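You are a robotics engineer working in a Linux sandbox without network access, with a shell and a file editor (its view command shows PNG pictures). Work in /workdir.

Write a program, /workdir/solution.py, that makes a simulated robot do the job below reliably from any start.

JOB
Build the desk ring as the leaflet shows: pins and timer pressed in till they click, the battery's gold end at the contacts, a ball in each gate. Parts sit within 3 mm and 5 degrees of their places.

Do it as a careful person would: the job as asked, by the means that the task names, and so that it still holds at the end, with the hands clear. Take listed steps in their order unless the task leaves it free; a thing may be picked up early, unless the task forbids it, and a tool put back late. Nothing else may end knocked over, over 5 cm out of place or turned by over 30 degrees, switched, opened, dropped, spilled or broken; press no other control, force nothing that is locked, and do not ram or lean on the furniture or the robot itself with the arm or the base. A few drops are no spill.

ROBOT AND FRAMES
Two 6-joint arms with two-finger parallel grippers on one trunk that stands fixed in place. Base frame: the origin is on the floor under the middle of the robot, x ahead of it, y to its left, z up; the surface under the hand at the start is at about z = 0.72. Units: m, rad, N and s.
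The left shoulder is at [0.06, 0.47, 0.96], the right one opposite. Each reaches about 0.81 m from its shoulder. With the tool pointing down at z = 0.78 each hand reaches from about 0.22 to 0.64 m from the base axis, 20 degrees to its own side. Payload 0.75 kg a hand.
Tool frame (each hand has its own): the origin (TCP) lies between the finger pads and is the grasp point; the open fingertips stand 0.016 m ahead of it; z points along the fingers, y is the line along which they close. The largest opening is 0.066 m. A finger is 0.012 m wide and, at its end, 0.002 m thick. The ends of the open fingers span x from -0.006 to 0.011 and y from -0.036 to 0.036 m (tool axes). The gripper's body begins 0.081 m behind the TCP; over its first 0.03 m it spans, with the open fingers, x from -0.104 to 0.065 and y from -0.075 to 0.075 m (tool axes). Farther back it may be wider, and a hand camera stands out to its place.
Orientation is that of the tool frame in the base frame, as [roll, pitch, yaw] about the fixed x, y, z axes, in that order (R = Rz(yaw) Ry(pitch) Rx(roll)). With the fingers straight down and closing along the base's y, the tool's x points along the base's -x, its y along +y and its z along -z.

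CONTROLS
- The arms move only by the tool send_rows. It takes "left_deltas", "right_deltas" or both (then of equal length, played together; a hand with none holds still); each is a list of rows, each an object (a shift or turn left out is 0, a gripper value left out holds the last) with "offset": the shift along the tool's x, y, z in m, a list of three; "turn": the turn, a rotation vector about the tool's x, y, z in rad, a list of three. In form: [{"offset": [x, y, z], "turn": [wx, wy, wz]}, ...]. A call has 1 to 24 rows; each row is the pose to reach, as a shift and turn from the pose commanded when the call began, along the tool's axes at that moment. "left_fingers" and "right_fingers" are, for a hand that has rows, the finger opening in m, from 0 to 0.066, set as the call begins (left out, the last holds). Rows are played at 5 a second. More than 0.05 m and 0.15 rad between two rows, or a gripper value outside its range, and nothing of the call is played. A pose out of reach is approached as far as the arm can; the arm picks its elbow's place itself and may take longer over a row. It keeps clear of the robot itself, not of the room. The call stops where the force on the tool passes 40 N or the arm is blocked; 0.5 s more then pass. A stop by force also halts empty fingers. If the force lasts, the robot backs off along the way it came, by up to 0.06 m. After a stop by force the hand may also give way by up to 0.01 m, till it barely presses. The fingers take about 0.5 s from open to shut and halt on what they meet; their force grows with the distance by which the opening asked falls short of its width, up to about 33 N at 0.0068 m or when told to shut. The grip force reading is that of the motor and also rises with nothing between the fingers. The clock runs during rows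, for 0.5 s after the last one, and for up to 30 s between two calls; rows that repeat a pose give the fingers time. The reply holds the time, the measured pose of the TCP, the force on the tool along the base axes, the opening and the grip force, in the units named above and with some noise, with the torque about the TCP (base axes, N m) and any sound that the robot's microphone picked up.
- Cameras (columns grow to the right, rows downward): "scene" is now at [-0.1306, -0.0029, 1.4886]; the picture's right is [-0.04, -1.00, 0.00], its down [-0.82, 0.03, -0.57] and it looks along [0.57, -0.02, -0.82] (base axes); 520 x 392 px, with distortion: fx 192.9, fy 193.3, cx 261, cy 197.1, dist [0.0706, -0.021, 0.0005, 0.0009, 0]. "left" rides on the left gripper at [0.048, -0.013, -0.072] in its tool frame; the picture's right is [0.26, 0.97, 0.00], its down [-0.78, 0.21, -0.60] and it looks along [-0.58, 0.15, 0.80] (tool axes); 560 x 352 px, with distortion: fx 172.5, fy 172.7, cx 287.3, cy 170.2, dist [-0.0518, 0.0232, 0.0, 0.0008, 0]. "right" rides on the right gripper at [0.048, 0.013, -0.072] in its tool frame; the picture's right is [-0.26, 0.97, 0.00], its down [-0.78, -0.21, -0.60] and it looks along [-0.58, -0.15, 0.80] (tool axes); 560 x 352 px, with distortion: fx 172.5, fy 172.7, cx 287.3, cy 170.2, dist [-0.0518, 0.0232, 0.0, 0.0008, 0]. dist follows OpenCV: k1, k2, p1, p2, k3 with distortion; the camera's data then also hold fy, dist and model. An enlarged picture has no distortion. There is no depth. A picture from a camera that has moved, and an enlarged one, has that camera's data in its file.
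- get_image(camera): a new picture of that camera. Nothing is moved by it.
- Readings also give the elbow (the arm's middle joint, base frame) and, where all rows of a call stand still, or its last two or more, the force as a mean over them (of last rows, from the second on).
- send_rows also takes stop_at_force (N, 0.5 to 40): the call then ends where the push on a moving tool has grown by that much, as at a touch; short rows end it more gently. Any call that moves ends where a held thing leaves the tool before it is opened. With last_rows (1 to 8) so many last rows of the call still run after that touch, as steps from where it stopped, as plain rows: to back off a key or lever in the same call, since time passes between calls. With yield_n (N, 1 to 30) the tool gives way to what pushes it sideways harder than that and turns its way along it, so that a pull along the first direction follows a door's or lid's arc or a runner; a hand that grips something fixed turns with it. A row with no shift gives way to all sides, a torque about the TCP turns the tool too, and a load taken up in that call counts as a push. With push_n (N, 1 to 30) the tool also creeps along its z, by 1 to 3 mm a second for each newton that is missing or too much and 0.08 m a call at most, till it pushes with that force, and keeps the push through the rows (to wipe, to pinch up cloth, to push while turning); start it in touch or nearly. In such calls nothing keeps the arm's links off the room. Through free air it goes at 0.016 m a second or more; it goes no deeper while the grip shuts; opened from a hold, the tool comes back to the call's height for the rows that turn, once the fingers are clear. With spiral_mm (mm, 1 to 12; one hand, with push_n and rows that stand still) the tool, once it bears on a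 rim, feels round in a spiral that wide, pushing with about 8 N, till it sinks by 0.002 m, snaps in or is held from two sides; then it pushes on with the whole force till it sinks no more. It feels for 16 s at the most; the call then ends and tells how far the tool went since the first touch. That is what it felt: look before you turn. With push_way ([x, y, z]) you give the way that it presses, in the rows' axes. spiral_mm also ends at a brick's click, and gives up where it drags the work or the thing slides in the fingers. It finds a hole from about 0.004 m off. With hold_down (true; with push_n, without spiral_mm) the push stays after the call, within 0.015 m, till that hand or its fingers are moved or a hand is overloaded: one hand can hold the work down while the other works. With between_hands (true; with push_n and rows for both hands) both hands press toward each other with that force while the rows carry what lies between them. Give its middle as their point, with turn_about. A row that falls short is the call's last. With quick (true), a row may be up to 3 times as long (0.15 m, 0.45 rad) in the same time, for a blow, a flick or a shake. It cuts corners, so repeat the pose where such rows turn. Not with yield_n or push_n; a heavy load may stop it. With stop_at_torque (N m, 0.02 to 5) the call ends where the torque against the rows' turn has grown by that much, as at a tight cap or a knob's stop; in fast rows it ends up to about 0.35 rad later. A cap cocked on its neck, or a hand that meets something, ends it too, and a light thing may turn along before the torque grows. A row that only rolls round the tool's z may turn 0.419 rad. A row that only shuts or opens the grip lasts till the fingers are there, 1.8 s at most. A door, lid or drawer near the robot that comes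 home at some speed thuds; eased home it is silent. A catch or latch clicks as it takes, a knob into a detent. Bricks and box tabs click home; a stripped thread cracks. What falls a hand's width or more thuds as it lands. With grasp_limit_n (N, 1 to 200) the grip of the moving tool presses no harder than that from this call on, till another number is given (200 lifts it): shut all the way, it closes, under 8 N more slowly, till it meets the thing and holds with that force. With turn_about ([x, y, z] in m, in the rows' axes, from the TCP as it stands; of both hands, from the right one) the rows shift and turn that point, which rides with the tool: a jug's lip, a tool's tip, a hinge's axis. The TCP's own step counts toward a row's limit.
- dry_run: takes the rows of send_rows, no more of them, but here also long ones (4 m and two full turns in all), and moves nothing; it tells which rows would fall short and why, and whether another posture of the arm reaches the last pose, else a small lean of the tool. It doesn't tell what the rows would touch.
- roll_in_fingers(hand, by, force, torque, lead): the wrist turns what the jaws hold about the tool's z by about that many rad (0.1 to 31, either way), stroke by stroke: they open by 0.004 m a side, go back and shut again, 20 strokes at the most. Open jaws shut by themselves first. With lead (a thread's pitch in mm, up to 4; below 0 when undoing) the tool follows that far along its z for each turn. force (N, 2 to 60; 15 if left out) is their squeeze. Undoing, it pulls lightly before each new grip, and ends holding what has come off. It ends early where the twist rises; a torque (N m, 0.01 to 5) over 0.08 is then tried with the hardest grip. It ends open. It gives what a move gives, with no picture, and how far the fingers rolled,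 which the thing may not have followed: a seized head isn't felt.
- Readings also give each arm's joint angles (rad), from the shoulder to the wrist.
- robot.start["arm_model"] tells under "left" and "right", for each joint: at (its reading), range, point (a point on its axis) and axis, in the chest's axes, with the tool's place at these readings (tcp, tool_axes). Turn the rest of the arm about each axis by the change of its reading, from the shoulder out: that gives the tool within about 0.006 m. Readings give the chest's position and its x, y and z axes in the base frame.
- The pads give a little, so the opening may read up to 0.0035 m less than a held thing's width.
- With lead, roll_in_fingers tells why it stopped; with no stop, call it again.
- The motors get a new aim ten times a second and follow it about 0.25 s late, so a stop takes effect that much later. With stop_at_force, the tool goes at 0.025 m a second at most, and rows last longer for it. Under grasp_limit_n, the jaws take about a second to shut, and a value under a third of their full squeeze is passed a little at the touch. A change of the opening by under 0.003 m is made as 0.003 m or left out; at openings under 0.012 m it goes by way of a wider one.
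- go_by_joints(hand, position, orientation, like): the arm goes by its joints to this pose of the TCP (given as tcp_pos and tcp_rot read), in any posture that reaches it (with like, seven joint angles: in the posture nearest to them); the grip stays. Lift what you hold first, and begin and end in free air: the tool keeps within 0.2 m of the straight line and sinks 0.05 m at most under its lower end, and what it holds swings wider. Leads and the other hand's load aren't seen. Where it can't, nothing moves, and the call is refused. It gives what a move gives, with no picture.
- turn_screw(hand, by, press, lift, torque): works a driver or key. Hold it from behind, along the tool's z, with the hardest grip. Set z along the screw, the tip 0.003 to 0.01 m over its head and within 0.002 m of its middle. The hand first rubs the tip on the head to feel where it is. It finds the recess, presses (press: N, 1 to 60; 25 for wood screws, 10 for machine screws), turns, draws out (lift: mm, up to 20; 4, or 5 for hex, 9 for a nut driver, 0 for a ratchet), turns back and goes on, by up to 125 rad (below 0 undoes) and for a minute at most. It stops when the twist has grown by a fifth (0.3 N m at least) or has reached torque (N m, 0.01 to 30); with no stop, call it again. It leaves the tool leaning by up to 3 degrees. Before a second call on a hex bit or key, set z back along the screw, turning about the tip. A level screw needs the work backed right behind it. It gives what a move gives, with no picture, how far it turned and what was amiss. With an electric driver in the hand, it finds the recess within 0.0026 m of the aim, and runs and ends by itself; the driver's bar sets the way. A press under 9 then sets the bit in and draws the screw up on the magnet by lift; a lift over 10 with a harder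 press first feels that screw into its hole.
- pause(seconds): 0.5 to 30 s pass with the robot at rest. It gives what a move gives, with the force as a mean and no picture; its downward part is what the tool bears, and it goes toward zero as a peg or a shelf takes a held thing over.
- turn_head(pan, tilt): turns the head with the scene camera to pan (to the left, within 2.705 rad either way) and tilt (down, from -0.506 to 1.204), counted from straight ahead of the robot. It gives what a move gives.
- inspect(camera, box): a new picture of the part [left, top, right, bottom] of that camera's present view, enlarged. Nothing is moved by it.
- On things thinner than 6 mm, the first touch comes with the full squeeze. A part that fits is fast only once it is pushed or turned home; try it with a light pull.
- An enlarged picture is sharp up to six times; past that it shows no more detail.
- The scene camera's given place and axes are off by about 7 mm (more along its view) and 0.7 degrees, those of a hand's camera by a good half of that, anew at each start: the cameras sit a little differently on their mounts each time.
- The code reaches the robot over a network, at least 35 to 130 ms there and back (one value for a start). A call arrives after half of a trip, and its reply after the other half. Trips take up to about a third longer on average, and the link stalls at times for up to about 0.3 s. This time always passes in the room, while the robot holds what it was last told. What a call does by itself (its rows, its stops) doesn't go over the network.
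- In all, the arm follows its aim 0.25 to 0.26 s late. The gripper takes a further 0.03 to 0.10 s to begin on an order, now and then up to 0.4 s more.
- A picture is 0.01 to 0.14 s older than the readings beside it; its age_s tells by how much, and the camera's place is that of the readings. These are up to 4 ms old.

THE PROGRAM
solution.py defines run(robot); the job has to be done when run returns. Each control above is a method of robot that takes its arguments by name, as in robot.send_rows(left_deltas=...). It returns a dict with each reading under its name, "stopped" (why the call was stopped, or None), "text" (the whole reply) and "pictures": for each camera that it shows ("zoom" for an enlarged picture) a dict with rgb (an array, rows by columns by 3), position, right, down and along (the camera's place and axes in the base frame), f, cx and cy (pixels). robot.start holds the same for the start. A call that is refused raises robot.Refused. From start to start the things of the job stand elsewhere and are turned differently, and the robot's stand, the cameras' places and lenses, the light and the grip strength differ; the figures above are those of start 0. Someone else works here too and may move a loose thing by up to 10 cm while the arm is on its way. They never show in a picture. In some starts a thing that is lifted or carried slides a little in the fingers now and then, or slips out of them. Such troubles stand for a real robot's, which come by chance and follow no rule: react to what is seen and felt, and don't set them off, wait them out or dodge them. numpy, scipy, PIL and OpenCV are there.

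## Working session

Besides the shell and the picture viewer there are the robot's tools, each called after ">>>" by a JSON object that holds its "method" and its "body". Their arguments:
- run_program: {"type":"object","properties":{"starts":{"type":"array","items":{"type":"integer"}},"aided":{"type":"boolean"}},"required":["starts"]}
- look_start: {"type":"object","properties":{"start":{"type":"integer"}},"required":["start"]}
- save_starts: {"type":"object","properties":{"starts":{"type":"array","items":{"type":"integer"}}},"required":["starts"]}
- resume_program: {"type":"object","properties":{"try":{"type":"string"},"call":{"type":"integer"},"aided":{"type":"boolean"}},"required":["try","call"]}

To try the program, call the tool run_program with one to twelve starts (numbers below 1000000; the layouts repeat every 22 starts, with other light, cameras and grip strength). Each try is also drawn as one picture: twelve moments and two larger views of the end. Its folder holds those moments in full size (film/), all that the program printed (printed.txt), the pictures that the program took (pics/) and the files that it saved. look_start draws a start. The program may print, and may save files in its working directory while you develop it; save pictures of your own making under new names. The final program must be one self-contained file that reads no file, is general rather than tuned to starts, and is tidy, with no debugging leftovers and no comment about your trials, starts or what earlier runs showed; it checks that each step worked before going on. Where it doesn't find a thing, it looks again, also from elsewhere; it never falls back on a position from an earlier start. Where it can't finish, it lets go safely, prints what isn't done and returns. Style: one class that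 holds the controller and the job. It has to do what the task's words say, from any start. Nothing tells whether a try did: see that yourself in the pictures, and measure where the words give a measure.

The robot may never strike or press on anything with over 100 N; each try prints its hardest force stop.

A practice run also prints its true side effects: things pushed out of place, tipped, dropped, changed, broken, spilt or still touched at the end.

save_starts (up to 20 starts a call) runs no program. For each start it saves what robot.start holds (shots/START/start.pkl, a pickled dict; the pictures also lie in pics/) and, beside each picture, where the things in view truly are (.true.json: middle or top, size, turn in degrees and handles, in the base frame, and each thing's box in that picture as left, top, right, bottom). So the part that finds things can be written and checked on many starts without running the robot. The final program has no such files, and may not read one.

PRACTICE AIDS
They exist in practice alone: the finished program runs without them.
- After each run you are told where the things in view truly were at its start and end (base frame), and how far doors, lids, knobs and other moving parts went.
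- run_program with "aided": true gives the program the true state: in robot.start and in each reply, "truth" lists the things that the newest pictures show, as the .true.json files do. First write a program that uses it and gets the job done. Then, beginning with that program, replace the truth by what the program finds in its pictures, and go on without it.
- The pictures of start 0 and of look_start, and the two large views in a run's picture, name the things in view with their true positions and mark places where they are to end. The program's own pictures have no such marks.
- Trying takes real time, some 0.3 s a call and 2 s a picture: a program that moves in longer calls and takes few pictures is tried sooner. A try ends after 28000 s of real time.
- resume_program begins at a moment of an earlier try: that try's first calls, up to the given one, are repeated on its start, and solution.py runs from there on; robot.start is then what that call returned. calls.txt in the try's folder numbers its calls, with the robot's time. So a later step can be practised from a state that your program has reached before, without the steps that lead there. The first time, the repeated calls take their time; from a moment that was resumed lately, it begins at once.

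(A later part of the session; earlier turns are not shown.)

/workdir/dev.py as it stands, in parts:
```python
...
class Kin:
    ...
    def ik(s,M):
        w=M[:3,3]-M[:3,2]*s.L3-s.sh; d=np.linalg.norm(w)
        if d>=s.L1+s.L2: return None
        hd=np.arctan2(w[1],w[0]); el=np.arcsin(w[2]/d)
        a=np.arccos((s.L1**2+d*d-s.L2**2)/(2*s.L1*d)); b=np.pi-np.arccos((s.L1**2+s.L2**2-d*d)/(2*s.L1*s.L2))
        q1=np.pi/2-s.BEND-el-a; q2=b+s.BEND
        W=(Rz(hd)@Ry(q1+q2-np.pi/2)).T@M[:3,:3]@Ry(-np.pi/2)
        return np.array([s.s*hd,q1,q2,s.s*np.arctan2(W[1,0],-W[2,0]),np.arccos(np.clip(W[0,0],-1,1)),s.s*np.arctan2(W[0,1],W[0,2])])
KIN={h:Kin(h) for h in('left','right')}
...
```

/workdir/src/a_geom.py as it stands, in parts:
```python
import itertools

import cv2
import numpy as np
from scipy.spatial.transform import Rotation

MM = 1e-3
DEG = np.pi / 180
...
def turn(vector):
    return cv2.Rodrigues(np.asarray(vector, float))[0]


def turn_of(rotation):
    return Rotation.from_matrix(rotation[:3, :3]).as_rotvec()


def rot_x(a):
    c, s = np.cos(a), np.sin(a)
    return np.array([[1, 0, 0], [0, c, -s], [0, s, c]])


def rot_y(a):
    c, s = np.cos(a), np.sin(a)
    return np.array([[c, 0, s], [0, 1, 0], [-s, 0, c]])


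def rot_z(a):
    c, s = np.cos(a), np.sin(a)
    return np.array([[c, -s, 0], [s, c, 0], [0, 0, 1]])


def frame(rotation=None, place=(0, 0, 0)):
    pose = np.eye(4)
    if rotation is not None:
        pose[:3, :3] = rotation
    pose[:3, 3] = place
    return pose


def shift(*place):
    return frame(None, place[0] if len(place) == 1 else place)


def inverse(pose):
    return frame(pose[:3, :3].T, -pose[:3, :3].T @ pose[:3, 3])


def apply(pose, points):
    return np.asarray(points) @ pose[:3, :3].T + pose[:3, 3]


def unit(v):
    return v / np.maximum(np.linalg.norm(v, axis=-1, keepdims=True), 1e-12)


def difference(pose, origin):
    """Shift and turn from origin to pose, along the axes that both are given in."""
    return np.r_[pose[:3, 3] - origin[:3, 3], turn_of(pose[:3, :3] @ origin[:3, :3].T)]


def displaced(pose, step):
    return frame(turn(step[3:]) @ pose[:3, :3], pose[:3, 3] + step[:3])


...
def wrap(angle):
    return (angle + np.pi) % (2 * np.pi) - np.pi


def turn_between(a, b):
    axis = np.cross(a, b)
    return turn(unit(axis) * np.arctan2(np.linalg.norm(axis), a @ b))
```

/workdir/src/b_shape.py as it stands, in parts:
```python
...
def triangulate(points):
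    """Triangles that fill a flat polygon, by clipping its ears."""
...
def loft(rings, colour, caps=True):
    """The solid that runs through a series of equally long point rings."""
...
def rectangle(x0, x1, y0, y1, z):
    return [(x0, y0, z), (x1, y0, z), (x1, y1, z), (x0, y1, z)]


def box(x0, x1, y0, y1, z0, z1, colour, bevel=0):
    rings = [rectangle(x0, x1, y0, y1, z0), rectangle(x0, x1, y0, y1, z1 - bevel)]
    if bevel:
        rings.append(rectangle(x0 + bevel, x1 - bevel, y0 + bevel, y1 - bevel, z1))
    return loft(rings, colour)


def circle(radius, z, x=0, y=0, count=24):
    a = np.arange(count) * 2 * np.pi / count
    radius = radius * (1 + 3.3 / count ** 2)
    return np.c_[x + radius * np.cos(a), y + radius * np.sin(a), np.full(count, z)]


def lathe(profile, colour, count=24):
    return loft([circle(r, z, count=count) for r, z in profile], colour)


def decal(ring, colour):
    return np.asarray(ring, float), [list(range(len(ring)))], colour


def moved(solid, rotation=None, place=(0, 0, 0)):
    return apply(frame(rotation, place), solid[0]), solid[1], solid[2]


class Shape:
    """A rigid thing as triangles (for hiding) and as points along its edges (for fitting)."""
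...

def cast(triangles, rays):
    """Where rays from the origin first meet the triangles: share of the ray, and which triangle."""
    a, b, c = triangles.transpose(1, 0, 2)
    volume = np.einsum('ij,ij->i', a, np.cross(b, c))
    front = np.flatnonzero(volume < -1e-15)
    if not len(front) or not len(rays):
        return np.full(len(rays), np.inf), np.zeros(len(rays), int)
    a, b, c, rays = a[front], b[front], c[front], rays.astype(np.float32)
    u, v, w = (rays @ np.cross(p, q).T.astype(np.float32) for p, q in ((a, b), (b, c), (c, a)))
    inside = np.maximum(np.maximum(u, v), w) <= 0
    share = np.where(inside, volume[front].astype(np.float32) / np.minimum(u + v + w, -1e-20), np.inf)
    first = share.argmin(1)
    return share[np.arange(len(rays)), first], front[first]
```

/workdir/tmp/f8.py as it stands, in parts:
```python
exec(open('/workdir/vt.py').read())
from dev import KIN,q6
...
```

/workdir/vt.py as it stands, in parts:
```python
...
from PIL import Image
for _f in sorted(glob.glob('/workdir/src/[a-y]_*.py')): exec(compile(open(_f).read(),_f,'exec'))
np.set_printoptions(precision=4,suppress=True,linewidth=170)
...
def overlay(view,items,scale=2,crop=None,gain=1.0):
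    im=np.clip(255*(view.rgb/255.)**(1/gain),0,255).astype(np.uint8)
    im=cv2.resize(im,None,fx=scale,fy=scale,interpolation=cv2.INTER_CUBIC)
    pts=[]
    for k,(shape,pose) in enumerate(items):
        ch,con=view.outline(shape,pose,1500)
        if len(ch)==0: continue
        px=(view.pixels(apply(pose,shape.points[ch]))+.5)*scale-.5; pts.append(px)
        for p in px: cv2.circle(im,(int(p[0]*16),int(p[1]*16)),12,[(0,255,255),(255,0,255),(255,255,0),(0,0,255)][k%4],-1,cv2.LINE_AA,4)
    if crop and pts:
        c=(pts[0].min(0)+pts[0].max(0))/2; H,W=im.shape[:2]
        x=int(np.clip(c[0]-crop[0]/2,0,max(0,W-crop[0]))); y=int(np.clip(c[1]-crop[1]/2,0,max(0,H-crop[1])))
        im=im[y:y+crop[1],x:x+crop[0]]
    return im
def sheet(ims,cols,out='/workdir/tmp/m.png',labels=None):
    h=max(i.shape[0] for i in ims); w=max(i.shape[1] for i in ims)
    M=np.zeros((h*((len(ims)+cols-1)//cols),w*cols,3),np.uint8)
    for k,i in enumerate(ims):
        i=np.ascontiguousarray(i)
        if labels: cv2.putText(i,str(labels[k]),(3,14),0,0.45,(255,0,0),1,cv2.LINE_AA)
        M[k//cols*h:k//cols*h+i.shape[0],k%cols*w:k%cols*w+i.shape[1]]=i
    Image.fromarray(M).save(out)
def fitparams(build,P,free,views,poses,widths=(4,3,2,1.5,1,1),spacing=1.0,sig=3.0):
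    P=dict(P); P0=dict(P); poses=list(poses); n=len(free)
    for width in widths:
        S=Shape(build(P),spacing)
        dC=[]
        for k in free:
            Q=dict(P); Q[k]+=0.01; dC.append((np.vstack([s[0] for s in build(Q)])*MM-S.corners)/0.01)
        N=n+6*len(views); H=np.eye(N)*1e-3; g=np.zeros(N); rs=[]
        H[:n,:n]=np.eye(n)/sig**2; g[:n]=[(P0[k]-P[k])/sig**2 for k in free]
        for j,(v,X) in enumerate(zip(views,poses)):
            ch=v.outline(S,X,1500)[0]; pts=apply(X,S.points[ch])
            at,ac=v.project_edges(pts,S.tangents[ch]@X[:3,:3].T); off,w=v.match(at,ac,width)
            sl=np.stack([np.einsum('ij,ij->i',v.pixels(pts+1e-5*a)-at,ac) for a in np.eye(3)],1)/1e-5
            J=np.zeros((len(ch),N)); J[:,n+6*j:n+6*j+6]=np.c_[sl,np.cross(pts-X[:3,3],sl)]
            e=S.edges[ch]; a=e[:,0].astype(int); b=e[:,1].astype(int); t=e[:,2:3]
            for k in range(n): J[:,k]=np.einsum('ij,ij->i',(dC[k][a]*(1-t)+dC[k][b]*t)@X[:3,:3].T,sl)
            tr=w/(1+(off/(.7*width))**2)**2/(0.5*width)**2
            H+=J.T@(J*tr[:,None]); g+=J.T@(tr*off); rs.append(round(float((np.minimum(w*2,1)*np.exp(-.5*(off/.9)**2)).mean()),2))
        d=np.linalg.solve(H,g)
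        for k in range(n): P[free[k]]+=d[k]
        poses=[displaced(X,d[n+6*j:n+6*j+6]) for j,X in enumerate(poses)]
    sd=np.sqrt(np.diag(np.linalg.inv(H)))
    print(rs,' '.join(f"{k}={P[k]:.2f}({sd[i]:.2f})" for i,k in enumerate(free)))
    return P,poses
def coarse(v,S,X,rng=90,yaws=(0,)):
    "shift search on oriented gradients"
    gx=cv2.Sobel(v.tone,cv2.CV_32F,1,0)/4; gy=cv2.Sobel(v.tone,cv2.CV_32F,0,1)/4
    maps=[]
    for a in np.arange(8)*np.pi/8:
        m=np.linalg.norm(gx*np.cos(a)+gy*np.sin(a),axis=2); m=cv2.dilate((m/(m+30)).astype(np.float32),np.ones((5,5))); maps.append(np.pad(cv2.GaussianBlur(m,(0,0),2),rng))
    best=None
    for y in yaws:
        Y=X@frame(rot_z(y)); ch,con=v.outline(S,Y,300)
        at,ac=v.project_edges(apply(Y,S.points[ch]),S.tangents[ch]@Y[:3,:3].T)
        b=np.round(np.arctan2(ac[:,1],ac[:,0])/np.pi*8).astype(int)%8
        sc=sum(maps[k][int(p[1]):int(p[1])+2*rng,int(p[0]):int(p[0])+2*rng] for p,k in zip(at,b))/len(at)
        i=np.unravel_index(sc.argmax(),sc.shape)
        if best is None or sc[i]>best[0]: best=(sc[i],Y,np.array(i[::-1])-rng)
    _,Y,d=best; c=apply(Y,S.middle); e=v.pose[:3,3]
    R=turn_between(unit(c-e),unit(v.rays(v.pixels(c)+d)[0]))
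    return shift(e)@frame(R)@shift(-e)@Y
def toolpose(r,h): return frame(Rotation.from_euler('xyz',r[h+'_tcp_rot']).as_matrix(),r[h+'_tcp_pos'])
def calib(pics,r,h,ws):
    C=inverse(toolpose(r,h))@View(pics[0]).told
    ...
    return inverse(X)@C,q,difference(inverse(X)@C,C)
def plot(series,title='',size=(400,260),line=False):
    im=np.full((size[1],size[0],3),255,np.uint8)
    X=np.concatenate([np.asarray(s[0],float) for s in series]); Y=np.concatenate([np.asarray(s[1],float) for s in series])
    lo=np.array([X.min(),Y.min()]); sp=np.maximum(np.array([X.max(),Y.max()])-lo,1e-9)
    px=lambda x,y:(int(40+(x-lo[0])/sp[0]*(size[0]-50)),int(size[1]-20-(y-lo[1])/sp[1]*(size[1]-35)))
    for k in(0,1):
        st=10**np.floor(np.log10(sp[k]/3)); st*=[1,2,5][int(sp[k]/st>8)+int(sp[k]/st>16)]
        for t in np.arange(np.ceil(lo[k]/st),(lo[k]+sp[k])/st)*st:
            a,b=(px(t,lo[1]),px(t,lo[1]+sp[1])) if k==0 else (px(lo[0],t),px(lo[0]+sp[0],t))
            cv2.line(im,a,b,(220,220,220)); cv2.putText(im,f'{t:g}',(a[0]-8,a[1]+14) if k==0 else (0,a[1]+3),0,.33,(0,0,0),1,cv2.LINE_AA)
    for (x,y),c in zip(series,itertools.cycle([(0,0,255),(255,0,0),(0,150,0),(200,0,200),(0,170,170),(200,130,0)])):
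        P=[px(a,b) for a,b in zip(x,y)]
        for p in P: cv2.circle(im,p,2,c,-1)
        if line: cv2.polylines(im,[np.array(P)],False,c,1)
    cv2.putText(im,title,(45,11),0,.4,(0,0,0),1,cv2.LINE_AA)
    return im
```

```bash
cd /workdir; cp -r src tmp/src_old; cp vt.py tmp/vt_old.py
python3 - <<'EOF'
import re
s=open('src/a_geom.py').read()
s=s.replace("import itertools\n","import itertools\nfrom types import SimpleNamespace as Record\n")
s=s.replace('''def rot_x(a):
    c, s = np.cos(a), np.sin(a)
    return np.array([[1, 0, 0], [0, c, -s], [0, s, c]])


def rot_y(a):
    c, s = np.cos(a), np.sin(a)
    return np.array([[c, 0, s], [0, 1, 0], [-s, 0, c]])


def rot_z(a):
    c, s = np.cos(a), np.sin(a)
    return np.array([[c, -s, 0], [s, c, 0], [0, 0, 1]])


def frame(rotation=None, place=(0, 0, 0)):
    pose = np.eye(4)
    if rotation is not None:
        pose[:3, :3] = rotation
    pose[:3, 3] = place
    return pose


def shift(*place):
    return frame(None, place[0] if len(place) == 1 else place)


def inverse(pose):
    return frame(pose[:3, :3].T, -pose[:3, :3].T @ pose[:3, 3])


def apply(pose, points):
    return np.asarray(points) @ pose[:3, :3].T + pose[:3, 3]
''','''def frame(rotation, place=(0, 0, 0)):
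    pose = np.zeros(np.broadcast_shapes(np.shape(rotation)[:-2], np.shape(place)[:-1]) + (4, 4))
    pose[..., :3, :3], pose[..., :3, 3], pose[..., 3, 3] = rotation, place, 1
    return pose


def shift(*place):
    return frame(np.eye(3), place[0] if len(place) == 1 else place)


def about(axis, angle):
    """The pose (or poses) turned about the x, y or z axis."""
    pose = frame(np.eye(3), np.zeros(np.shape(angle) + (3,)))
    i, j = {'x': (1, 2), 'y': (2, 0), 'z': (0, 1)}[axis]
    pose[..., i, i] = pose[..., j, j] = np.cos(angle)
    pose[..., j, i], pose[..., i, j] = np.sin(angle), -np.sin(angle)
    return pose


def inverse(pose):
    back = np.swapaxes(pose[..., :3, :3], -1, -2)
    return frame(back, -(back @ pose[..., :3, 3:])[..., 0])


def apply(pose, points):
    return np.asarray(points) @ pose[:3, :3].T + pose[:3, 3]
''')
open('src/a_geom.py','w').write(s)

s=open('src/b_shape.py').read()
i=s.index('def moved'); j=s.index('def cast')
s=s[:i]+'''def moved(solid, pose):
    return apply(pose, solid[0]), solid[1], solid[2]


def make_shape(solids, spacing=1.5):
    """A rigid thing as coloured triangles and as points along its edges, in metres."""
    corners, triangles, colours, edges, start = [], [], [], [], 0
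    for points, faces, colour in solids:
        beside = {}
        for face in faces:
            ring = points[face]
            normal = unit(np.cross(ring - ring[0], np.roll(ring, -1, 0) - ring[0]).sum(0))
            fan = [[0, 1, 2], [0, 2, 3]] if len(face) == 4 else triangulate(ring)
            triangles += [[start + face[i] for i in t] for t in fan]
            colours += [colour] * len(fan)
            for a, b in zip(face, face[1:] + face[:1]):
                beside.setdefault((min(a, b), max(a, b)), []).append(normal)
        for (a, b), normals in beside.items():
            sharp = len(normals) == 1 or normals[0] @ normals[1] < np.cos(24 * DEG)
            count = max(1, round(np.linalg.norm(points[a] - points[b]) / spacing))
            edges += [(start + a, start + b, (i + 0.5) / count, sharp, *normals[0], *normals[-1])
                      for i in range(count)]
        corners.append(points)
        start += len(points)
    corners, edges = np.vstack(corners) * MM, np.array(edges)
    a, b = corners[edges[:, :2].astype(int).T]
    middle = (corners.min(0) + corners.max(0)) / 2
    return Record(corners=corners, triangles=corners[triangles], colours=np.array(colours), edges=edges,
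                  points=a + (b - a) * edges[:, 2:3], tangents=unit(b - a), sharp=edges[:, 3] > 0,
                  normals=(edges[:, 4:7], edges[:, 7:10]), middle=middle,
                  radius=np.linalg.norm(corners - middle, axis=1).max())


'''+s[j:]
open('src/b_shape.py','w').write(s)
EOF
cat > src/d_view.py <<'EOF'


# ---------------------------------------------------------------- pictures

def told_pose(picture):
    axes = np.array([picture['right'], picture['down'], picture['along']]).T
    return frame(Rotation.from_matrix(axes).as_matrix(), picture['position'])


def make_view(picture, pose, hiding=()):
    """A picture with its camera's pose, and the things (shape, pose) that may hide others in it."""
    rgb = picture['rgb']
    return Record(rgb=rgb, tone=cv2.GaussianBlur(rgb.astype(np.float32), (0, 0), 0.6), pose=pose,
                  size=np.array(rgb.shape[1::-1]), hiding=list(hiding),
                  focal=np.array([picture['f'], picture.get('fy', picture['f'])]),
                  centre=np.array([picture['cx'], picture['cy']]) - 0.5,
                  lens=np.array(picture.get('dist', np.zeros(5)), float))


def pixels_of(view, points):
    local = apply(inverse(view.pose), points)
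    flat = local[..., :2] / np.maximum(local[..., 2:], 1e-3)
    if view.lens.any():
        k1, k2, p1, p2, _ = view.lens
        x, y = flat[..., 0], flat[..., 1]
        r2 = np.minimum(x * x + y * y, 4.0)
        scale = 1 + k1 * r2 + k2 * r2 ** 2
        flat = np.stack([x * scale + 2 * p1 * x * y + p2 * (r2 + 2 * x * x),
                         y * scale + p1 * (r2 + 2 * y * y) + 2 * p2 * x * y], -1)
    return flat * view.focal + view.centre


def rays_of(view, pixels):
    flat = (np.asarray(pixels, float).reshape(-1, 1, 2) - view.centre) / view.focal
    flat = cv2.undistortPoints(flat, np.eye(3), view.lens)[:, 0]
    return np.c_[flat, np.ones(len(flat))] @ view.pose[:3, :3].T


def on_plane(view, pixels, height):
    rays = rays_of(view, pixels)
    return view.pose[:3, 3] + rays * (height - view.pose[2, 3]) / np.minimum(rays[:, 2:], -1e-3)


def in_picture(view, points, margin=3):
    pixels = pixels_of(view, points)
    ahead = (points - view.pose[:3, 3]) @ view.pose[:3, 2] > 0.01
    return ahead & ((pixels > margin) & (pixels < view.size - 1 - margin)).all(-1)


def unhidden(view, points):
    """Which of these points none of the other things hides."""
    free = np.ones(len(points), bool)
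    rays = points - view.pose[:3, 3]
    for shape, pose in view.hiding:
        middle = apply(pose, shape.middle) - view.pose[:3, 3]
        near = np.flatnonzero(free & (np.linalg.norm(np.cross(unit(rays), middle), axis=1) < shape.radius))
        if len(near):
            free[near] = cast(apply(pose, shape.triangles) - view.pose[:3, 3], rays[near])[0] > 0.997
    return free


def thinned(items, most):
    return items[np.linspace(0, len(items) - 1, min(len(items), most)).astype(int)]


def outline(view, shape, pose, most=450):
    """The edge points of a shape that can be seen: their numbers, and which lie on its contour."""
    eye = apply(inverse(pose), view.pose[:3, 3])
    rays = shape.points - eye
    facing = [np.einsum('ij,ij->i', unit(rays), n) for n in shape.normals]
    contour = (facing[0] < 0) != (facing[1] < 0)
    chosen = np.flatnonzero(contour | shape.sharp & (np.maximum(*facing) < -0.04))
    chosen = thinned(chosen[in_picture(view, apply(pose, shape.points[chosen]))], 2 * most)
    share = cast(shape.triangles - eye, rays[chosen])[0]
    chosen = chosen[(1 - share) * np.linalg.norm(rays[chosen], axis=1) < 0.5 * MM]
    chosen = thinned(chosen[unhidden(view, apply(pose, shape.points[chosen]))], most)
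    return chosen, contour[chosen]


def project_edges(view, shape, pose, chosen):
    """Where these edge points lie in the picture, and the way across each edge."""
    at = pixels_of(view, apply(pose, shape.points[chosen]))
    along = unit(pixels_of(view, apply(pose, shape.points[chosen] + 1e-4 * shape.tangents[chosen])) - at)
    return at, np.c_[-along[:, 1], along[:, 0]]


def match_edges(view, at, across, width):
    """The offset to the likeliest colour step beside each point, and how much it counts."""
    reach = int(2.5 * width + 2)
    offsets = np.arange(-reach - 2, reach + 2.1, 0.5)
    profile = 0
    for side in (-1.5, 0, 1.5):
        base = at + side * np.c_[across[:, 1], -across[:, 0]]
        grid = (base[:, None] + across[:, None] * offsets[:, None]).astype(np.float32)
        profile = profile + cv2.remap(view.tone, grid, None, cv2.INTER_LINEAR, borderMode=cv2.BORDER_REPLICATE) / 3
    step = np.linalg.norm(profile[:, 4:] - profile[:, :-4], axis=2)
    before, here, after = step[:, :-2], step[:, 1:-1], step[:, 2:]
    peak = (here > before) & (here >= after)
    offsets = offsets[3:-3] + peak * 0.25 * (before - after) / np.minimum(before - 2 * here + after, -1e-6)
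    strength = np.maximum(peak * here * 10 / np.sqrt(profile[:, 3:-3].mean(2) + 12) - 5, 0)
    strength = strength / (strength + 25)
    best = np.arange(len(at)), (strength * np.exp(-0.5 * (offsets / (1.3 * width)) ** 2)).argmax(1)
    return offsets[best], strength[best]


def fit(views, shape, pose, spread, widths=(6, 4, 2.5, 1.5, 1, 1), prior=None, axes=np.eye(3)):
    """Move a shape till its edges lie on those in the pictures.

    spread tells how far it may be off the prior pose, along and about the given axes. The result has the
    pose, the share of the visible edges that were met, and what the pictures tell of the pose."""
    centred = shift(shape.middle)
    prior = (pose if prior is None else prior) @ centred
    scale = np.kron(np.eye(2), axes) / np.asarray(spread, float)
    belief = scale @ scale.T
    result, seen = Record(pose=pose, quality=0.0, count=0, knowledge=belief), None
    for number, width in enumerate(widths):
        if number % 2 == 0:
            seen = [outline(view, shape, result.pose)[0] for view in views]
        found = []
        for view, chosen in zip(views, seen):
            if len(chosen) >= 6:
                at, across = project_edges(view, shape, result.pose, chosen)
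                offset, weight = match_edges(view, at, across, width)
                found.append((view, shape.points[chosen], at + across * offset[:, None], across, weight))
        for _ in range(2 if found else 0):
            pose = result.pose @ centred
            knowledge, pull, met = belief.copy(), belief @ difference(prior, pose), []
            for view, local, goal, across, weight in found:
                points = apply(result.pose, local)
                at = pixels_of(view, points + 1e-5 * np.eye(4, 3)[:, None])
                miss = np.einsum('ij,ij->i', goal - at[3], across)
                slope = np.einsum('kij,ij->ik', at[:3] - at[3], across) / 1e-5
                slope = np.c_[slope, np.cross(points - pose[:3, 3], slope)]
                trust = weight / (1 + (miss / (0.7 * width)) ** 2) ** 2 / (0.7 + 0.8 * width) ** 2
                knowledge += slope.T @ (slope * trust[:, None])
                pull += slope.T @ (trust * miss)
                met += list(np.minimum(weight * 2, 1) * np.exp(-0.5 * (miss / 0.9) ** 2))
            result = Record(pose=displaced(pose, np.linalg.solve(knowledge, pull)) @ inverse(centred),
                            quality=np.mean(met), count=len(met), knowledge=knowledge)
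    return result


def search(views, shape, poses, steps):
    """Of these poses, each moved by each of the steps, the one whose edges best meet those in the pictures."""
    scores = np.zeros((len(poses), len(steps)))
    for view in views:
        dx, dy = (cv2.Sobel(view.tone, cv2.CV_32F, *order) / 4 for order in ((1, 0), (0, 1)))
        maps = [np.linalg.norm(dx * np.float32(np.cos(a)) + dy * np.float32(np.sin(a)), axis=2)
                for a in np.arange(8) * np.pi / 8]
        maps = np.array([cv2.GaussianBlur(cv2.dilate(m / (m + 30), np.ones((3, 3))), (0, 0), 1.5) for m in maps])
        maps[:, [0, -1]] = maps[:, :, [0, -1]] = 0.2
        for score, pose in zip(scores, poses):
            chosen = outline(view, shape, pose, 200)[0]
            if len(chosen):
                across = project_edges(view, shape, pose, chosen)[1]
                way = np.round(np.arctan2(across[:, 1], across[:, 0]) / np.pi * 8).astype(int) % 8
                at = pixels_of(view, apply(pose, shape.points[chosen]) + steps[:, None])
                at = np.clip(at + 0.5, 0, view.size - 1).astype(int)
                score += maps[way, at[..., 1], at[..., 0]].mean(1)
    i, j = np.unravel_index(scores.argmax(), scores.shape)
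    return shift(steps[j]) @ poses[i]


def lattice(*ranges, step):
    """All shifts on a grid within these distances along x, y and z."""
    return np.array(list(itertools.product(*(np.arange(-round(r / step), round(r / step) + 1) * step for r in ranges))))
EOF
cat > src/f_kin.py <<'EOF'


# ---------------------------------------------------------------- arms

UPPER_ARM, FOREARM, HAND, BEND = np.hypot(0.3, 0.06), 0.3, 0.1997, np.arctan2(0.06, 0.3)
JOINT_RANGE = np.array([[-0.9, -1.0, 0.5, -1.9, 0.3, -2.95], [1.9, 1.17, 2.7, 1.9, 2.08, 2.95]])
STIFFNESS = np.array([200, 160, 220, 110, 110, 40])
PAD_OFFSET = shift(3.6 * MM, 0, 0.5 * MM) @ about('y', 0.0035)


def tool_at(arm, joints):
    """The tool pose that the robot reads at these joint angles."""
    q = np.moveaxis(joints, -1, 0)
    return (shift(arm.shoulder) @ about('z', arm.sign * q[0]) @ about('y', q[1] + BEND - np.pi / 2)
            @ shift(UPPER_ARM, 0, 0) @ about('y', q[2] - BEND) @ shift(FOREARM, 0, 0) @ about('x', arm.sign * q[3])
            @ about('y', q[4]) @ about('x', arm.sign * q[5]) @ about('y', np.pi / 2) @ shift(0, 0, HAND))


def joints_at(arm, tool):
    """The joint angles for a tool pose, with the elbow up; out of reach, the arm is stretched."""
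    wrist = tool[..., :3, 3] - HAND * tool[..., :3, 2] - arm.shoulder
    span = np.linalg.norm(wrist, axis=-1)
    bearing = np.arctan2(wrist[..., 1], wrist[..., 0])
    rise = np.arccos(np.clip((UPPER_ARM ** 2 + span ** 2 - FOREARM ** 2) / (2 * UPPER_ARM * span), -1, 1))
    shoulder = np.pi / 2 - BEND - np.arcsin(wrist[..., 2] / span) - rise
    elbow = BEND + np.arccos(np.clip((span ** 2 - UPPER_ARM ** 2 - FOREARM ** 2) / (2 * UPPER_ARM * FOREARM), -1, 1))
    rest = about('y', np.pi / 2 - shoulder - elbow) @ about('z', -bearing) @ tool @ about('y', -np.pi / 2)
    return np.stack([arm.sign * bearing, shoulder, elbow, arm.sign * np.arctan2(rest[..., 1, 0], -rest[..., 2, 0]),
                     np.arccos(np.clip(rest[..., 0, 0], -1, 1)),
                     arm.sign * np.arctan2(rest[..., 0, 1], rest[..., 0, 2])], -1)


def grip_at(arm, joints, error=None):
    """Where the fingers truly are: error holds the offsets of the six joints and of the shoulder's place."""
    error = arm.error if error is None else error
    return shift(error[6:]) @ tool_at(arm, joints + error[:6]) @ PAD_OFFSET


def joints_for(arm, grip):
    return joints_at(arm, shift(-arm.error[6:]) @ grip @ inverse(PAD_OFFSET)) - arm.error[:6]


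def leeway(joints):
    """How far the joint nearest to the end of its usable range is from it."""
    return np.minimum(joints - JOINT_RANGE[0], JOINT_RANGE[1] - joints).min(-1)


def friction_lag(joints, way):
    """How far each joint stays off its aim after moving this way (-1 to 1): it sags, and friction holds it."""
    upper, fore = np.sin(joints[1] + BEND), np.sin(joints[1] + joints[2])
    middle = np.array([0, 6 + 21 * upper, 2 + 5 * fore, 0, 0, 0])
    half = np.array([2.5, 5 + 16 * upper, 3 + 4 * fore, 2, 3.5, 2])
    return (middle - way * half) / 1000


def pushing(arm, joints, force):
    """How far beyond the joints their aims must lie for the tool to push with this force."""
    places = tool_at(arm, joints + 1e-5 * np.eye(7, 6))[:, :3, 3]
    return (places[:6] - places[6]) / 1e-5 @ force / STIFFNESS


def pointing(place, bearing, lean=0.0):
    """A grip pose with the fingers down, leaning toward the bearing that its camera looks along."""
    return shift(place) @ about('z', bearing) @ about('y', np.pi - lean)
EOF
cat > src/c_parts.py <<'EOF'


# ---------------------------------------------------------------- the kit

TABLE, BOARD_TOP = 0.72, 0.732
HALF_TURN = about('z', np.pi)


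def finger_pair(opening, margin=0.0, root=-90):
    """Both fingers in the grip frame; with a margin they are drawn that much too large."""
    m = margin
    side = [(5 + m, 16 + m), (15.3 + m, -35.9), (22.3 + m, -44), (23 + m, -62), (17, -66), (17, -90), (-22, -90),
            (-29.1 - m, -51.6), (-5 - m, 16 + m)]
    if root > -90:
        side = [side[0], (5 + 0.1985 * (16 - root), root), (-5 - 0.357 * (16 - root), root), side[-1]]
    faces = [[(x, opening / 2 + start + slope * (16 - z), z) for x, z in side]
             for start, slope in ((-0.1 - m, 0.101), (1.8 + m, 0.45))]
    return [loft(np.array(faces) * (1, sign, 1), 'black') for sign in (1, -1)]


def track_section():
    channel = [(9 * np.cos(a), 28.85 - 9 * np.sin(a)) for a in np.linspace(0, np.pi, 9)]
    return [(-18, 0), (18, 0), (18, 23.7), (11.9, 28.85), *channel, (-11.9, 28.85), (-18, 23.7)]


def tenons(colour):
    tenon = loft([[(26.8, -5 + b, z), (37 - b, -8.35 + 1.3 * b, z), (37 - b, 8.35 - 1.3 * b, z), (26.8, 5 - b, z)]
                  for z, b in ((0, 0), (8, 0), (10.8, 1.8))], colour)
    return [tenon, moved(tenon, HALF_TURN)]


def gate_solids():
    pad = box(-6.8, 6.8, 18, 20.9, 11.3, 22.2, 'black')
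    body = loft([[(x, y, z) for y, z in track_section()] for x in (-26.8, 26.8)], 'orange')
    return [body, pad, moved(pad, HALF_TURN)] + tenons('orange')


def coil_solids():
    level = shift(0, 0, 28.7) @ about('y', np.pi / 2)
    end = [moved(lathe([(17.8, 17.8), (17.8, 26.6)], 'black'), level), moved(decal(circle(8.7, 26.62), 'black'), level)]
    winding = moved(lathe([(16, -17.8), (16, 17.8)], 'copper'), level)
    return [box(-26.8, 26.8, -18, 18, 0, 13.4, 'black'), winding] + end + [moved(s, HALF_TURN) for s in end] + tenons('black')


def curve_solids(colour):
    body = loft([[((70 + y) * np.sin(a), (70 + y) * np.cos(a) - 70, z) for y, z in track_section()]
                 for a in np.linspace(-44.75, 44.75, 15) * DEG], colour)
    eye = [(10.7 * np.cos(a), 34 + 10.7 * np.sin(a)) for a in np.linspace(-0.57, np.pi + 0.57, 15)]
    lug = loft([[(x, y, z) for x, y in [(9, 17), *eye, (-9, 17)]] for z in (0, 7.4)], colour)
    return [body, lug, decal(circle(4.2, 7.42, 0, 34), colour)]


def timer_solids():
    return [box(-23, 23, -18, 18, 7.55, 23, 'purple'), decal(rectangle(-18.3, 18.3, -4, 9, 23.05), 'black'),
            decal(rectangle(-19.5, 19.5, 12, 16.2, 23.05), 'white')]


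def board_solids():
    solids = [box(-122, 122, -122, 122, -11.6, 0, 'wood')]
    for k, colour in enumerate(('black', 'orange') * 2):
        solids += [moved(solid, about('z', k * np.pi / 2))
                   for solid in (box(-11, 11, 91, 103, 0, 6, colour), decal(circle(4, 0.02, 100.5, 100.5), 'black'))]
    solids += [box(-18, 18, 14, 49.5, 0, 9.8, 'slate'), decal(rectangle(-15.1, 15.1, 45.8, 49.4, 9.85), 'white'),
               decal(rectangle(-10, 10, 39.1, 41.6, 9.85), 'black'), decal(rectangle(-9.8, 2.1, 21.1, 23.7, 9.85), 'black')]
    walls = ((0, 0), (0, 7.7), (1.15, 7.7), (4, 6.4), (4, 0))
    solids += [loft([rectangle(-28.7 + i, 28.7 - i, -51.6 + i, -16.2 - i, z) for i, z in walls], 'black', caps=False)]
    return solids + [box(28.7, 37.8, y, y + 7.8, 0, 6.6, 'gold') for y in (-44.7, -30.9)]
EOF
cat > src/h_control.py <<'EOF'


class DeskRing:
    """The controller of both arms and the job."""

    # ------------------------------------------------------------ the robot

    def connect(self, robot):
        self.robot, self.reply, self.heard = robot, robot.start, ''
        self.arms = [Record(name=name, sign=sign, shoulder=np.array([0.06, -0.47 * sign, 0.96]), error=np.zeros(9),
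                            aim=None, camera=None, holding=None) for name, sign in (('right', 1), ('left', -1))]

    def call(self, control, **arguments):
        reply = getattr(self.robot, control)(**arguments)
        self.reply = {**self.reply, **reply}
        self.heard += reply['text']
        return reply

    def read_tool(self, arm):
        turned = Rotation.from_euler('xyz', self.reply[arm.name + '_tcp_rot']).as_matrix()
        return frame(turned, self.reply[arm.name + '_tcp_pos'])

    def joints(self, arm):
        return joints_at(arm, self.read_tool(arm))

    def grip(self, arm):
        return grip_at(arm, self.joints(arm))

    def opening(self, arm):
        return self.reply[arm.name + '_gripper_width']

    def force(self, arm):
        return np.array(self.reply[arm.name + '_contact_force'])

    def swing(self, arm, joints):
        """Go by the joints, in free air; after that the arm's aim is known again."""
        tool = tool_at(arm, joints)
        self.call('go_by_joints', hand=arm.name, position=tool[:3, 3].tolist(),
                  orientation=Rotation.from_matrix(tool[:3, :3]).as_euler('xyz').tolist(),
                  like=np.insert(joints, 2, 0).tolist())
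        arm.aim = joints

    def send(self, arm, aims, fingers=None):
        """Play joint aims as rows, with more rows between those far apart. False if the robot stopped."""
        queue = []
        for before, aim in zip([arm.aim] + aims, aims):
            step = difference(tool_at(arm, aim), tool_at(arm, before))
            count = int(max(np.linalg.norm(step[:3]) / 0.04, np.abs(aim - before).max() / 0.13,
                            np.linalg.norm(step[3:]) / 0.13)) + 1
            queue += list(np.linspace(before, aim, count + 1)[1:])
        while queue:
            batch, queue = queue[:22], queue[22:]
            rows = inverse(tool_at(arm, arm.aim)) @ tool_at(arm, np.array(batch))
            order = {arm.name + '_deltas': [{'offset': row[:3, 3].tolist(), 'turn': turn_of(row).tolist()} for row in rows]}
            if fingers is not None:
                order[arm.name + '_fingers'], fingers = float(np.clip(fingers, 0, 0.066)), None
            if self.call('send_rows', **order)['stopped']:
                arm.aim = self.joints(arm)
                return False
            arm.aim = batch[-1]
        return True

    def follow(self, arm, path, push=None, fingers=None, rest=1):
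        """Take the joints along a path, aiming past their friction; push is a force to end with."""
        path = np.array([self.joints(arm), *path])
        ways = np.clip(np.gradient(path, axis=0) * len(path) / 0.002, -1, 1)
        aims = [joints - friction_lag(joints, way) for joints, way in zip(path, ways)]
        if push is not None:
            aims += [aims[-1] + share * pushing(arm, path[-1], push) for share in (0.5, 1)]
        return self.send(arm, aims + aims[-1:] * rest, fingers)

    def line(self, arm, goal, step=0.02, **options):
        """Move the grip straight to a pose, by steps of this length."""
        start = self.grip(arm)
        way = difference(goal, start)
        count = int(max(np.linalg.norm(way[:3]) / step, np.linalg.norm(way[3:]) / 0.1)) + 1
        path = [joints_for(arm, displaced(start, way * k / count)) for k in range(1, count + 1)]
        return self.follow(arm, path, **options)

    def set_fingers(self, arm, opening):
        joints = self.joints(arm)
        return self.send(arm, [joints - friction_lag(joints, 0)] * 4, opening)

    # ------------------------------------------------------------ cameras

    def look(self, arm, around=None, radius=0.0):
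        """A picture from a hand, enlarged round a point if one is given."""
        if around is None:
            picture = self.call('get_image', camera=arm.name)['pictures'][arm.name]
        else:
            wide = make_view(self.robot.start['pictures'][arm.name], self.grip(arm) @ arm.camera)
            at = pixels_of(wide, around + radius * np.r_[np.eye(3), -np.eye(3)])
            half = min(max((np.ptp(at, axis=0) / wide.size).max() / 2, 1 / 9), 0.5) * wide.size
            middle = np.clip((at.min(0) + at.max(0)) / 2, half, wide.size - half)
            part = [int(v) for v in np.r_[middle - half, middle + half]]
            picture = self.call('inspect', camera=arm.name, box=part)['pictures']['zoom']
        grip = self.grip(arm)
        fingers = make_shape(finger_pair(self.opening(arm) / MM, 1), 100)
        return make_view(picture, grip @ arm.camera, [(fingers, grip)])

    def calibrate_camera(self, arm):
        """Find where the camera sits on the hand from the outline of the open fingers."""
        picture = self.call('get_image', camera=arm.name)['pictures'][arm.name]
        told = inverse(self.read_tool(arm) @ PAD_OFFSET) @ told_pose(picture)
        tips = make_shape(finger_pair(self.opening(arm) / MM, root=-34), 0.7)
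        keep = tips.points[:, 2] > -0.03
        tips = Record(**{**vars(tips), 'points': tips.points[keep], 'tangents': tips.tangents[keep],
                         'sharp': tips.sharp[keep] & False, 'normals': [n[keep] for n in tips.normals]})
        arm.camera = told
        views = [make_view(picture, told), self.look(arm, apply(self.grip(arm), (0, 0, 0.005)), 0.045)]
        views[1].pose, views[1].hiding = told, []
        start = search(views[:1], tips, [np.eye(4)], lattice(0.013, 0.011, 0.014, step=MM))
        found = fit(views, tips, start, [0.005] * 3 + [0.4 * DEG] * 3, (6, 4, 3, 3, 2, 2, 1.5, 1, 1, 1))
        arm.camera = inverse(found.pose) @ told
        return found.quality
EOF
python3 - <<'EOF'
s=open('/workdir/vt.py').read()
import re
s=s.replace("view.outline(shape,pose,1500)","outline(view,shape,pose,1500)").replace("view.pixels(apply","pixels_of(view,apply")
s=s.replace("Shape(build(P),spacing)","make_shape(build(P),spacing)").replace("v.outline(S,X,1500)","outline(v,S,X,1500)")
s=s.replace("at,ac=v.project_edges(pts,S.tangents[ch]@X[:3,:3].T); off,w=v.match(at,ac,width)","at,ac=project_edges(v,S,X,ch); off,w=match_edges(v,at,ac,width)").replace("v.pixels(pts+","pixels_of(v,pts+")
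i=s.index('def coarse'); j=s.index('def plot')
s=s[:i]+"def toolpose(r,h): return frame(Rotation.from_euler('xyz',r[h+'_tcp_rot']).as_matrix(),r[h+'_tcp_pos'])\n"+s[j:]
s=s.replace("for _f in sorted(glob.glob('/workdir/src/[a-y]_*.py')): exec(compile(open(_f).read(),_f,'exec'))","_src=''.join(open(_f).read() for _f in sorted(glob.glob('/workdir/src/[a-y]_*.py')))\nopen('/workdir/tmp/all.py','w').write(_src); exec(compile(_src,'/workdir/tmp/all.py','exec'))")
open('/workdir/vt.py','w').write(s)
EOF
cat > tmp/t.py <<'EOF'
exec(open('/workdir/vt.py').read())
from dev import KIN
d=pickle.load(open('shots/0/start.pkl','rb'))
j=DeskRing(); j.connect(Record(start=d))
for a in j.arms:
    q=j.joints(a); print(q,d[a.name+'_joint angles'],np.abs(tool_at(a,q)-j.read_tool(a)).max(), pushing(a,q,np.array([0,0,-20.])))
print(pointing([0,0,0],0,0.3))
P,D=pickle.load(open('tmp/bdata.pkl','rb'))
X=[(KIN[d['h']].ik(d['H']),wrap(KIN[d['h']].ik(d['H'])-KIN[d['h']].ik(d['cmd']))) for d in D if d['tag']=='board']
Q=np.array([x[0] for x in X]); E=np.array([x[1] for x in X])*1e3
sheet([plot([(np.sin(Q[:,1]+BEND),E[:,1])]),plot([(np.sin(Q[:,1]+Q[:,2]),E[:,2])])],2)
print(P)
EOF
python3 tmp/t.py
```

```text
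[ 0.2002  0.134   1.4585 -0.0012  1.5616  0.1986] [0.199, 0.136, 0.0, 1.456, 0.0, 1.564, 0.197] 1.1102230246251565e-16 [ 0.      0.0496  0.027   0.     -0.0005  0.    ]
[ 0.9946  0.722   0.7613 -0.0016  1.6734  0.9928] [0.995, 0.724, 0.0, 0.757, 0.0, 1.676, 0.991] 1.5655879370690684e-16 [ 0.      0.0674  0.0269  0.0001 -0.0006  0.    ]
[[-0.9553  0.      0.2955  0.    ]
 [ 0.      1.      0.      0.    ]
 [-0.2955  0.     -0.9553  0.    ]
 [ 0.      0.      0.      1.    ]]
{'S': 122, 'th': np.float64(11.441495273518791), 'rx': np.float64(10.934322492800153), 'ry': np.float64(5.957994504101003), 'rc': np.float64(97.00903969545757), 'rz0': np.float64(5.955092086441819), 'rz': np.float64(5.992338351770204), 'rb': np.float64(0.00045485675700605854), 'hr': np.float64(3.9858535217467104), 'hc': np.float64(100.50557757637291), 'sx': np.float64(18.056891378321744), 's0': np.float64(14.02582303201695), 's1': np.float64(49.50334032721836), 'sz': np.float64(9.817485625571424), 'wx': np.float64(15.144885490187832), 'w0': np.float64(45.802383581177125), 'w1': np.float64(49.43689017733551), 'a0': np.float64(-9.904205004601918), 'a1': np.float64(10.160512831512053), 'a2': np.float64(39.075831085654265), 'a3': np.float64(41.572897247565336), 'c0': np.float64(-9.74941855807257), 'c1': np.float64(2.0705174636106984), 'c2': np.float64(21.0960232279307), 'c3': np.float64(23.6508741520041), 'bx': np.float64(28.703749901031053), 'b0': np.float64(-51.633531389888184), 'b1': np.float64(-16.21608456912034), 'bz': np.float64(7.67514300897972), 'bi0': np.float64(1.14641174423497), 'bi': np.float64(3.970666415869638), 'bz0': np.float64(6.362241618980528), 'gx': np.float64(37.79039947445093), 'g0': np.float64(3.0293733212126033), 'g1': np.float64(10.801200196912173), 'gz': np.float64(6.555025739579623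)}
```

```bash
cd /workdir; sed -i 's/^from scipy.spatial.transform import Rotation/from scipy.optimize import least_squares\nfrom scipy.spatial.transform import Rotation/' src/a_geom.py
cat > tmp/exp_common.py <<'EOF'
import glob,pickle,time
exec(compile(''.join(open(f).read() for f in sorted(glob.glob('/workdir/src/[a-y]_*.py'))),'all','exec'))
np.set_printoptions(precision=4,suppress=True,linewidth=170)
def tpose(t,z=None):
    p=list(t['centre'])
    if z is not None: p[2]=z
    return shift(p)@about('z',t['yaw']*DEG)
class Exp(DeskRing):
    def begin(self,robot,arms=(0,1)):
        self.connect(robot); self.lags=[]; self.views=[]
        self.truth=robot.start['truth']; self.B=tpose(self.T('ring board')[0]); self.S=make_shape(board_solids(),2.5)
        for a in self.arms: self.park(a)
        for a in [self.arms[k] for k in arms]:
            print('cam',round(self.calibrate_camera(a),2)); obs=[]; c=self.B[:3,3]
            for dx,dy,z,roll,lean in((-.10,.12,.16,0,.15),(-.02,.16,.13,.9,.3),(-.12,.03,.13,-.9,.2),(-.08,.1,.14,2.4,-.25)):
                G=pointing(c+[dx,-a.sign*dy,z],a.sign*(0.8+roll),lean)
                while leeway(joints_for(a,G))<0: G=shift(-.01,-.01*a.sign,0)@G
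                self.go(a,G); v=self.look(a)
                X=search([v],self.S,[self.B@about('z',y*DEG) for y in(-6,-3,0,3,6)],lattice(.035,.035,0,step=.004))
                f=fit([v],self.S,X,[.02]*3+[.08]*3,(8,6,4,4,3,2,1.5,1,1))
                obs.append((self.joints(a),inverse(self.grip(a))@f.pose,f))
                def res(e):
                    r=[np.linalg.cholesky(f.knowledge).T@difference(grip_at(a,q,e)@L@shift(self.S.middle),self.B@shift(self.S.middle))/3 for q,L,f in obs if f.quality>.55]
                    return np.r_[np.ravel(r),e/[.015,.004,.004,.04,.03,.06,.005,.005,.003]]
                o=least_squares(res,a.error,x_scale=.01,loss='soft_l1'); a.error=o.x
            print(a.name,[round(o[2].quality,2) for o in obs],np.round(a.error*1e3,1),[np.round(np.linalg.norm(difference(grip_at(a,q)@L,self.B)[:3])*1e3,1) for q,L,f in obs])
            self.park(a)
    def T(self,name): return [t for t in self.truth if t['name']==name]
    def park(self,a): self.swing(a,joints_for(a,pointing([.33,-.56*a.sign,1.0],0)))
    def go(self,a,G,**k):
        q0,q1=self.joints(a),joints_for(a,G)
        if leeway(q1)<-.05: print('LEEWAY',q1)
        n=int(np.abs(q1-q0).max()/.1)+2
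        return self.follow(a,np.linspace(q0,q1,n+1)[1:],**k)
    def follow(self,a,path,**k):
        q0=self.joints(a); r=super().follow(a,path,**k); self.lags.append((a.name,q0,path[-1],a.aim,self.joints(a),k.get('push') is not None,a.holding)); return r
    def err(self,a,G,tag=''):
        e=difference(self.grip(a),G); print(tag,np.round(e[:3]*1e3,1),np.round(e[3:]/DEG,1),self.force(a),self.opening(a))
    def keep(self,v,tag,a,**k): self.views.append(dict(tag=tag,view={x:y for x,y in vars(v).items() if x not in('tone','hiding')},grip={b.name:self.grip(b) for b in self.arms},w={b.name:self.opening(b) for b in self.arms},h=a.name,truth=self.reply.get('truth'),**k))
    def save(self): pickle.dump(dict(lags=self.lags,views=self.views),open('log.pkl','wb'))
EOF
cat > solution.py <<'EOF'
exec(open('/workdir/tmp/exp_common.py').read())
def run(robot):
    j=Exp(); j.begin(robot); R,L=j.arms
    def watch(w,P,d,dist,off=0.75):
        best=None
        for roll in np.arange(0,6.28,.2):
            look=np.array([-np.sin(off),0,np.cos(off)])
            Rm=turn(-d*roll)@turn_between(look,-d)
            G=frame(Rm,P+d*dist-Rm@w.camera[:3,3]); l=leeway(joints_for(w,G))
            if G[2,3]+min(0,-G[2,2]*.1)>.87 and(best is None or l>best[0]): best=l,G
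        return best
    def near(name,p): return min(j.T(name),key=lambda t:np.hypot(*(np.array(t['centre'][:2])-p)))
    jobs=[(R,'gate block',(.5,-.3),(0,0,.029),.058),(R,'coil block',(.5,-.4),(0,0,.037),.056),(R,'lap timer',(.3,-.5),(0,0,.028),.056),
          (R,'ring pin',(.4,-.24),(0,0,.040),.034),(L,'green ring curve',(.48,.17),(0,-.006,.028),.056),(L,'battery pack',(.5,.2),(0,0,.024),.044)]
    for a,name,p,off,w in jobs:
        o=L if a is R else R; X=tpose(near(name,p),TABLE)
        cands=[X@pointing(off,b,t) for b in(0,np.pi) for t in(0,.15,-.15,.3,-.3)]
        G=max(cands,key=lambda G:min(leeway(joints_for(a,G)),.15)-.1*np.arccos(-G[2,2]))
        j.go(a,shift(0,0,.12)@G,fingers=w); j.line(a,shift(0,0,.05)@G); j.err(a,shift(0,0,.05)@G,name)
        j.keep(j.look(a),name+' wide',a); j.keep(j.look(a,X[:3,3]+[0,0,.015],.06 if 'curve' in name else .04),name+' pre',a)
        j.line(a,shift(0,0,.012)@G,step=.01); j.line(a,G,step=.005); j.err(a,G); j.set_fingers(a,0); j.err(a,G); Gr=j.grip(a); a.holding=name
        j.line(a,shift(0,0,.13)@G); j.keep(j.look(a,apply(j.grip(a),(0,0,.01)),.06 if 'curve' in name else .04),name+' held',a)
        H=pointing([.43,-a.sign*.07,.97],a.sign*1.15,1.25); j.go(a,H); P=apply(j.grip(a),(0,0,.025)); z=j.grip(a)[:3,2]
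        for d in(z,unit(z+[.5,0,0]),unit(z+[-.1,0,.6]),unit(z+[-.7,0,0])):
            l,W=watch(o,P,d,.15)
            if l<0: print('no view',d); continue
            j.go(o,shift(d*.03)@W); j.go(o,W)
            j.keep(j.look(o),name+' underwide',o); j.keep(j.look(o,P,.06 if 'curve' in name else .036),name+' under',o)
        j.go(o,pointing([.40,-.35*o.sign,1.0],0))
        j.go(a,shift(0,0,.13)@G); j.line(a,shift(0,0,.02)@Gr); j.line(a,shift(0,0,.01)@Gr); j.line(a,Gr,step=.004); j.err(a,Gr,'put'); j.set_fingers(a,w); a.holding=None
        j.line(a,shift(0,0,.13)@G); j.go(a,pointing([.40,-.35*a.sign,1.0],0)); j.save()
    for name,p,r in(('runner ball',(.3,-.3),.02),('ring pin',(.6,-.3),.025),('tray',(.37,-.33),.07),('tray',(.37,-.40),.07),('tray',(.37,-.26),.07)):
        c=np.array(near(name,p)['centre']) if name!='tray' else np.array([*p,.74])
        for b in(0,1.3,-1.3):
            G=pointing(c+[0,0,.08],b,0)@shift(.025,0,0)
            if leeway(joints_for(R,G))<0: continue
            j.go(R,G,fingers=.066); j.keep(j.look(R),name+' wide',R); j.keep(j.look(R,c,r),name,R)
    j.save()
EOF
```

```text
(no output)
```

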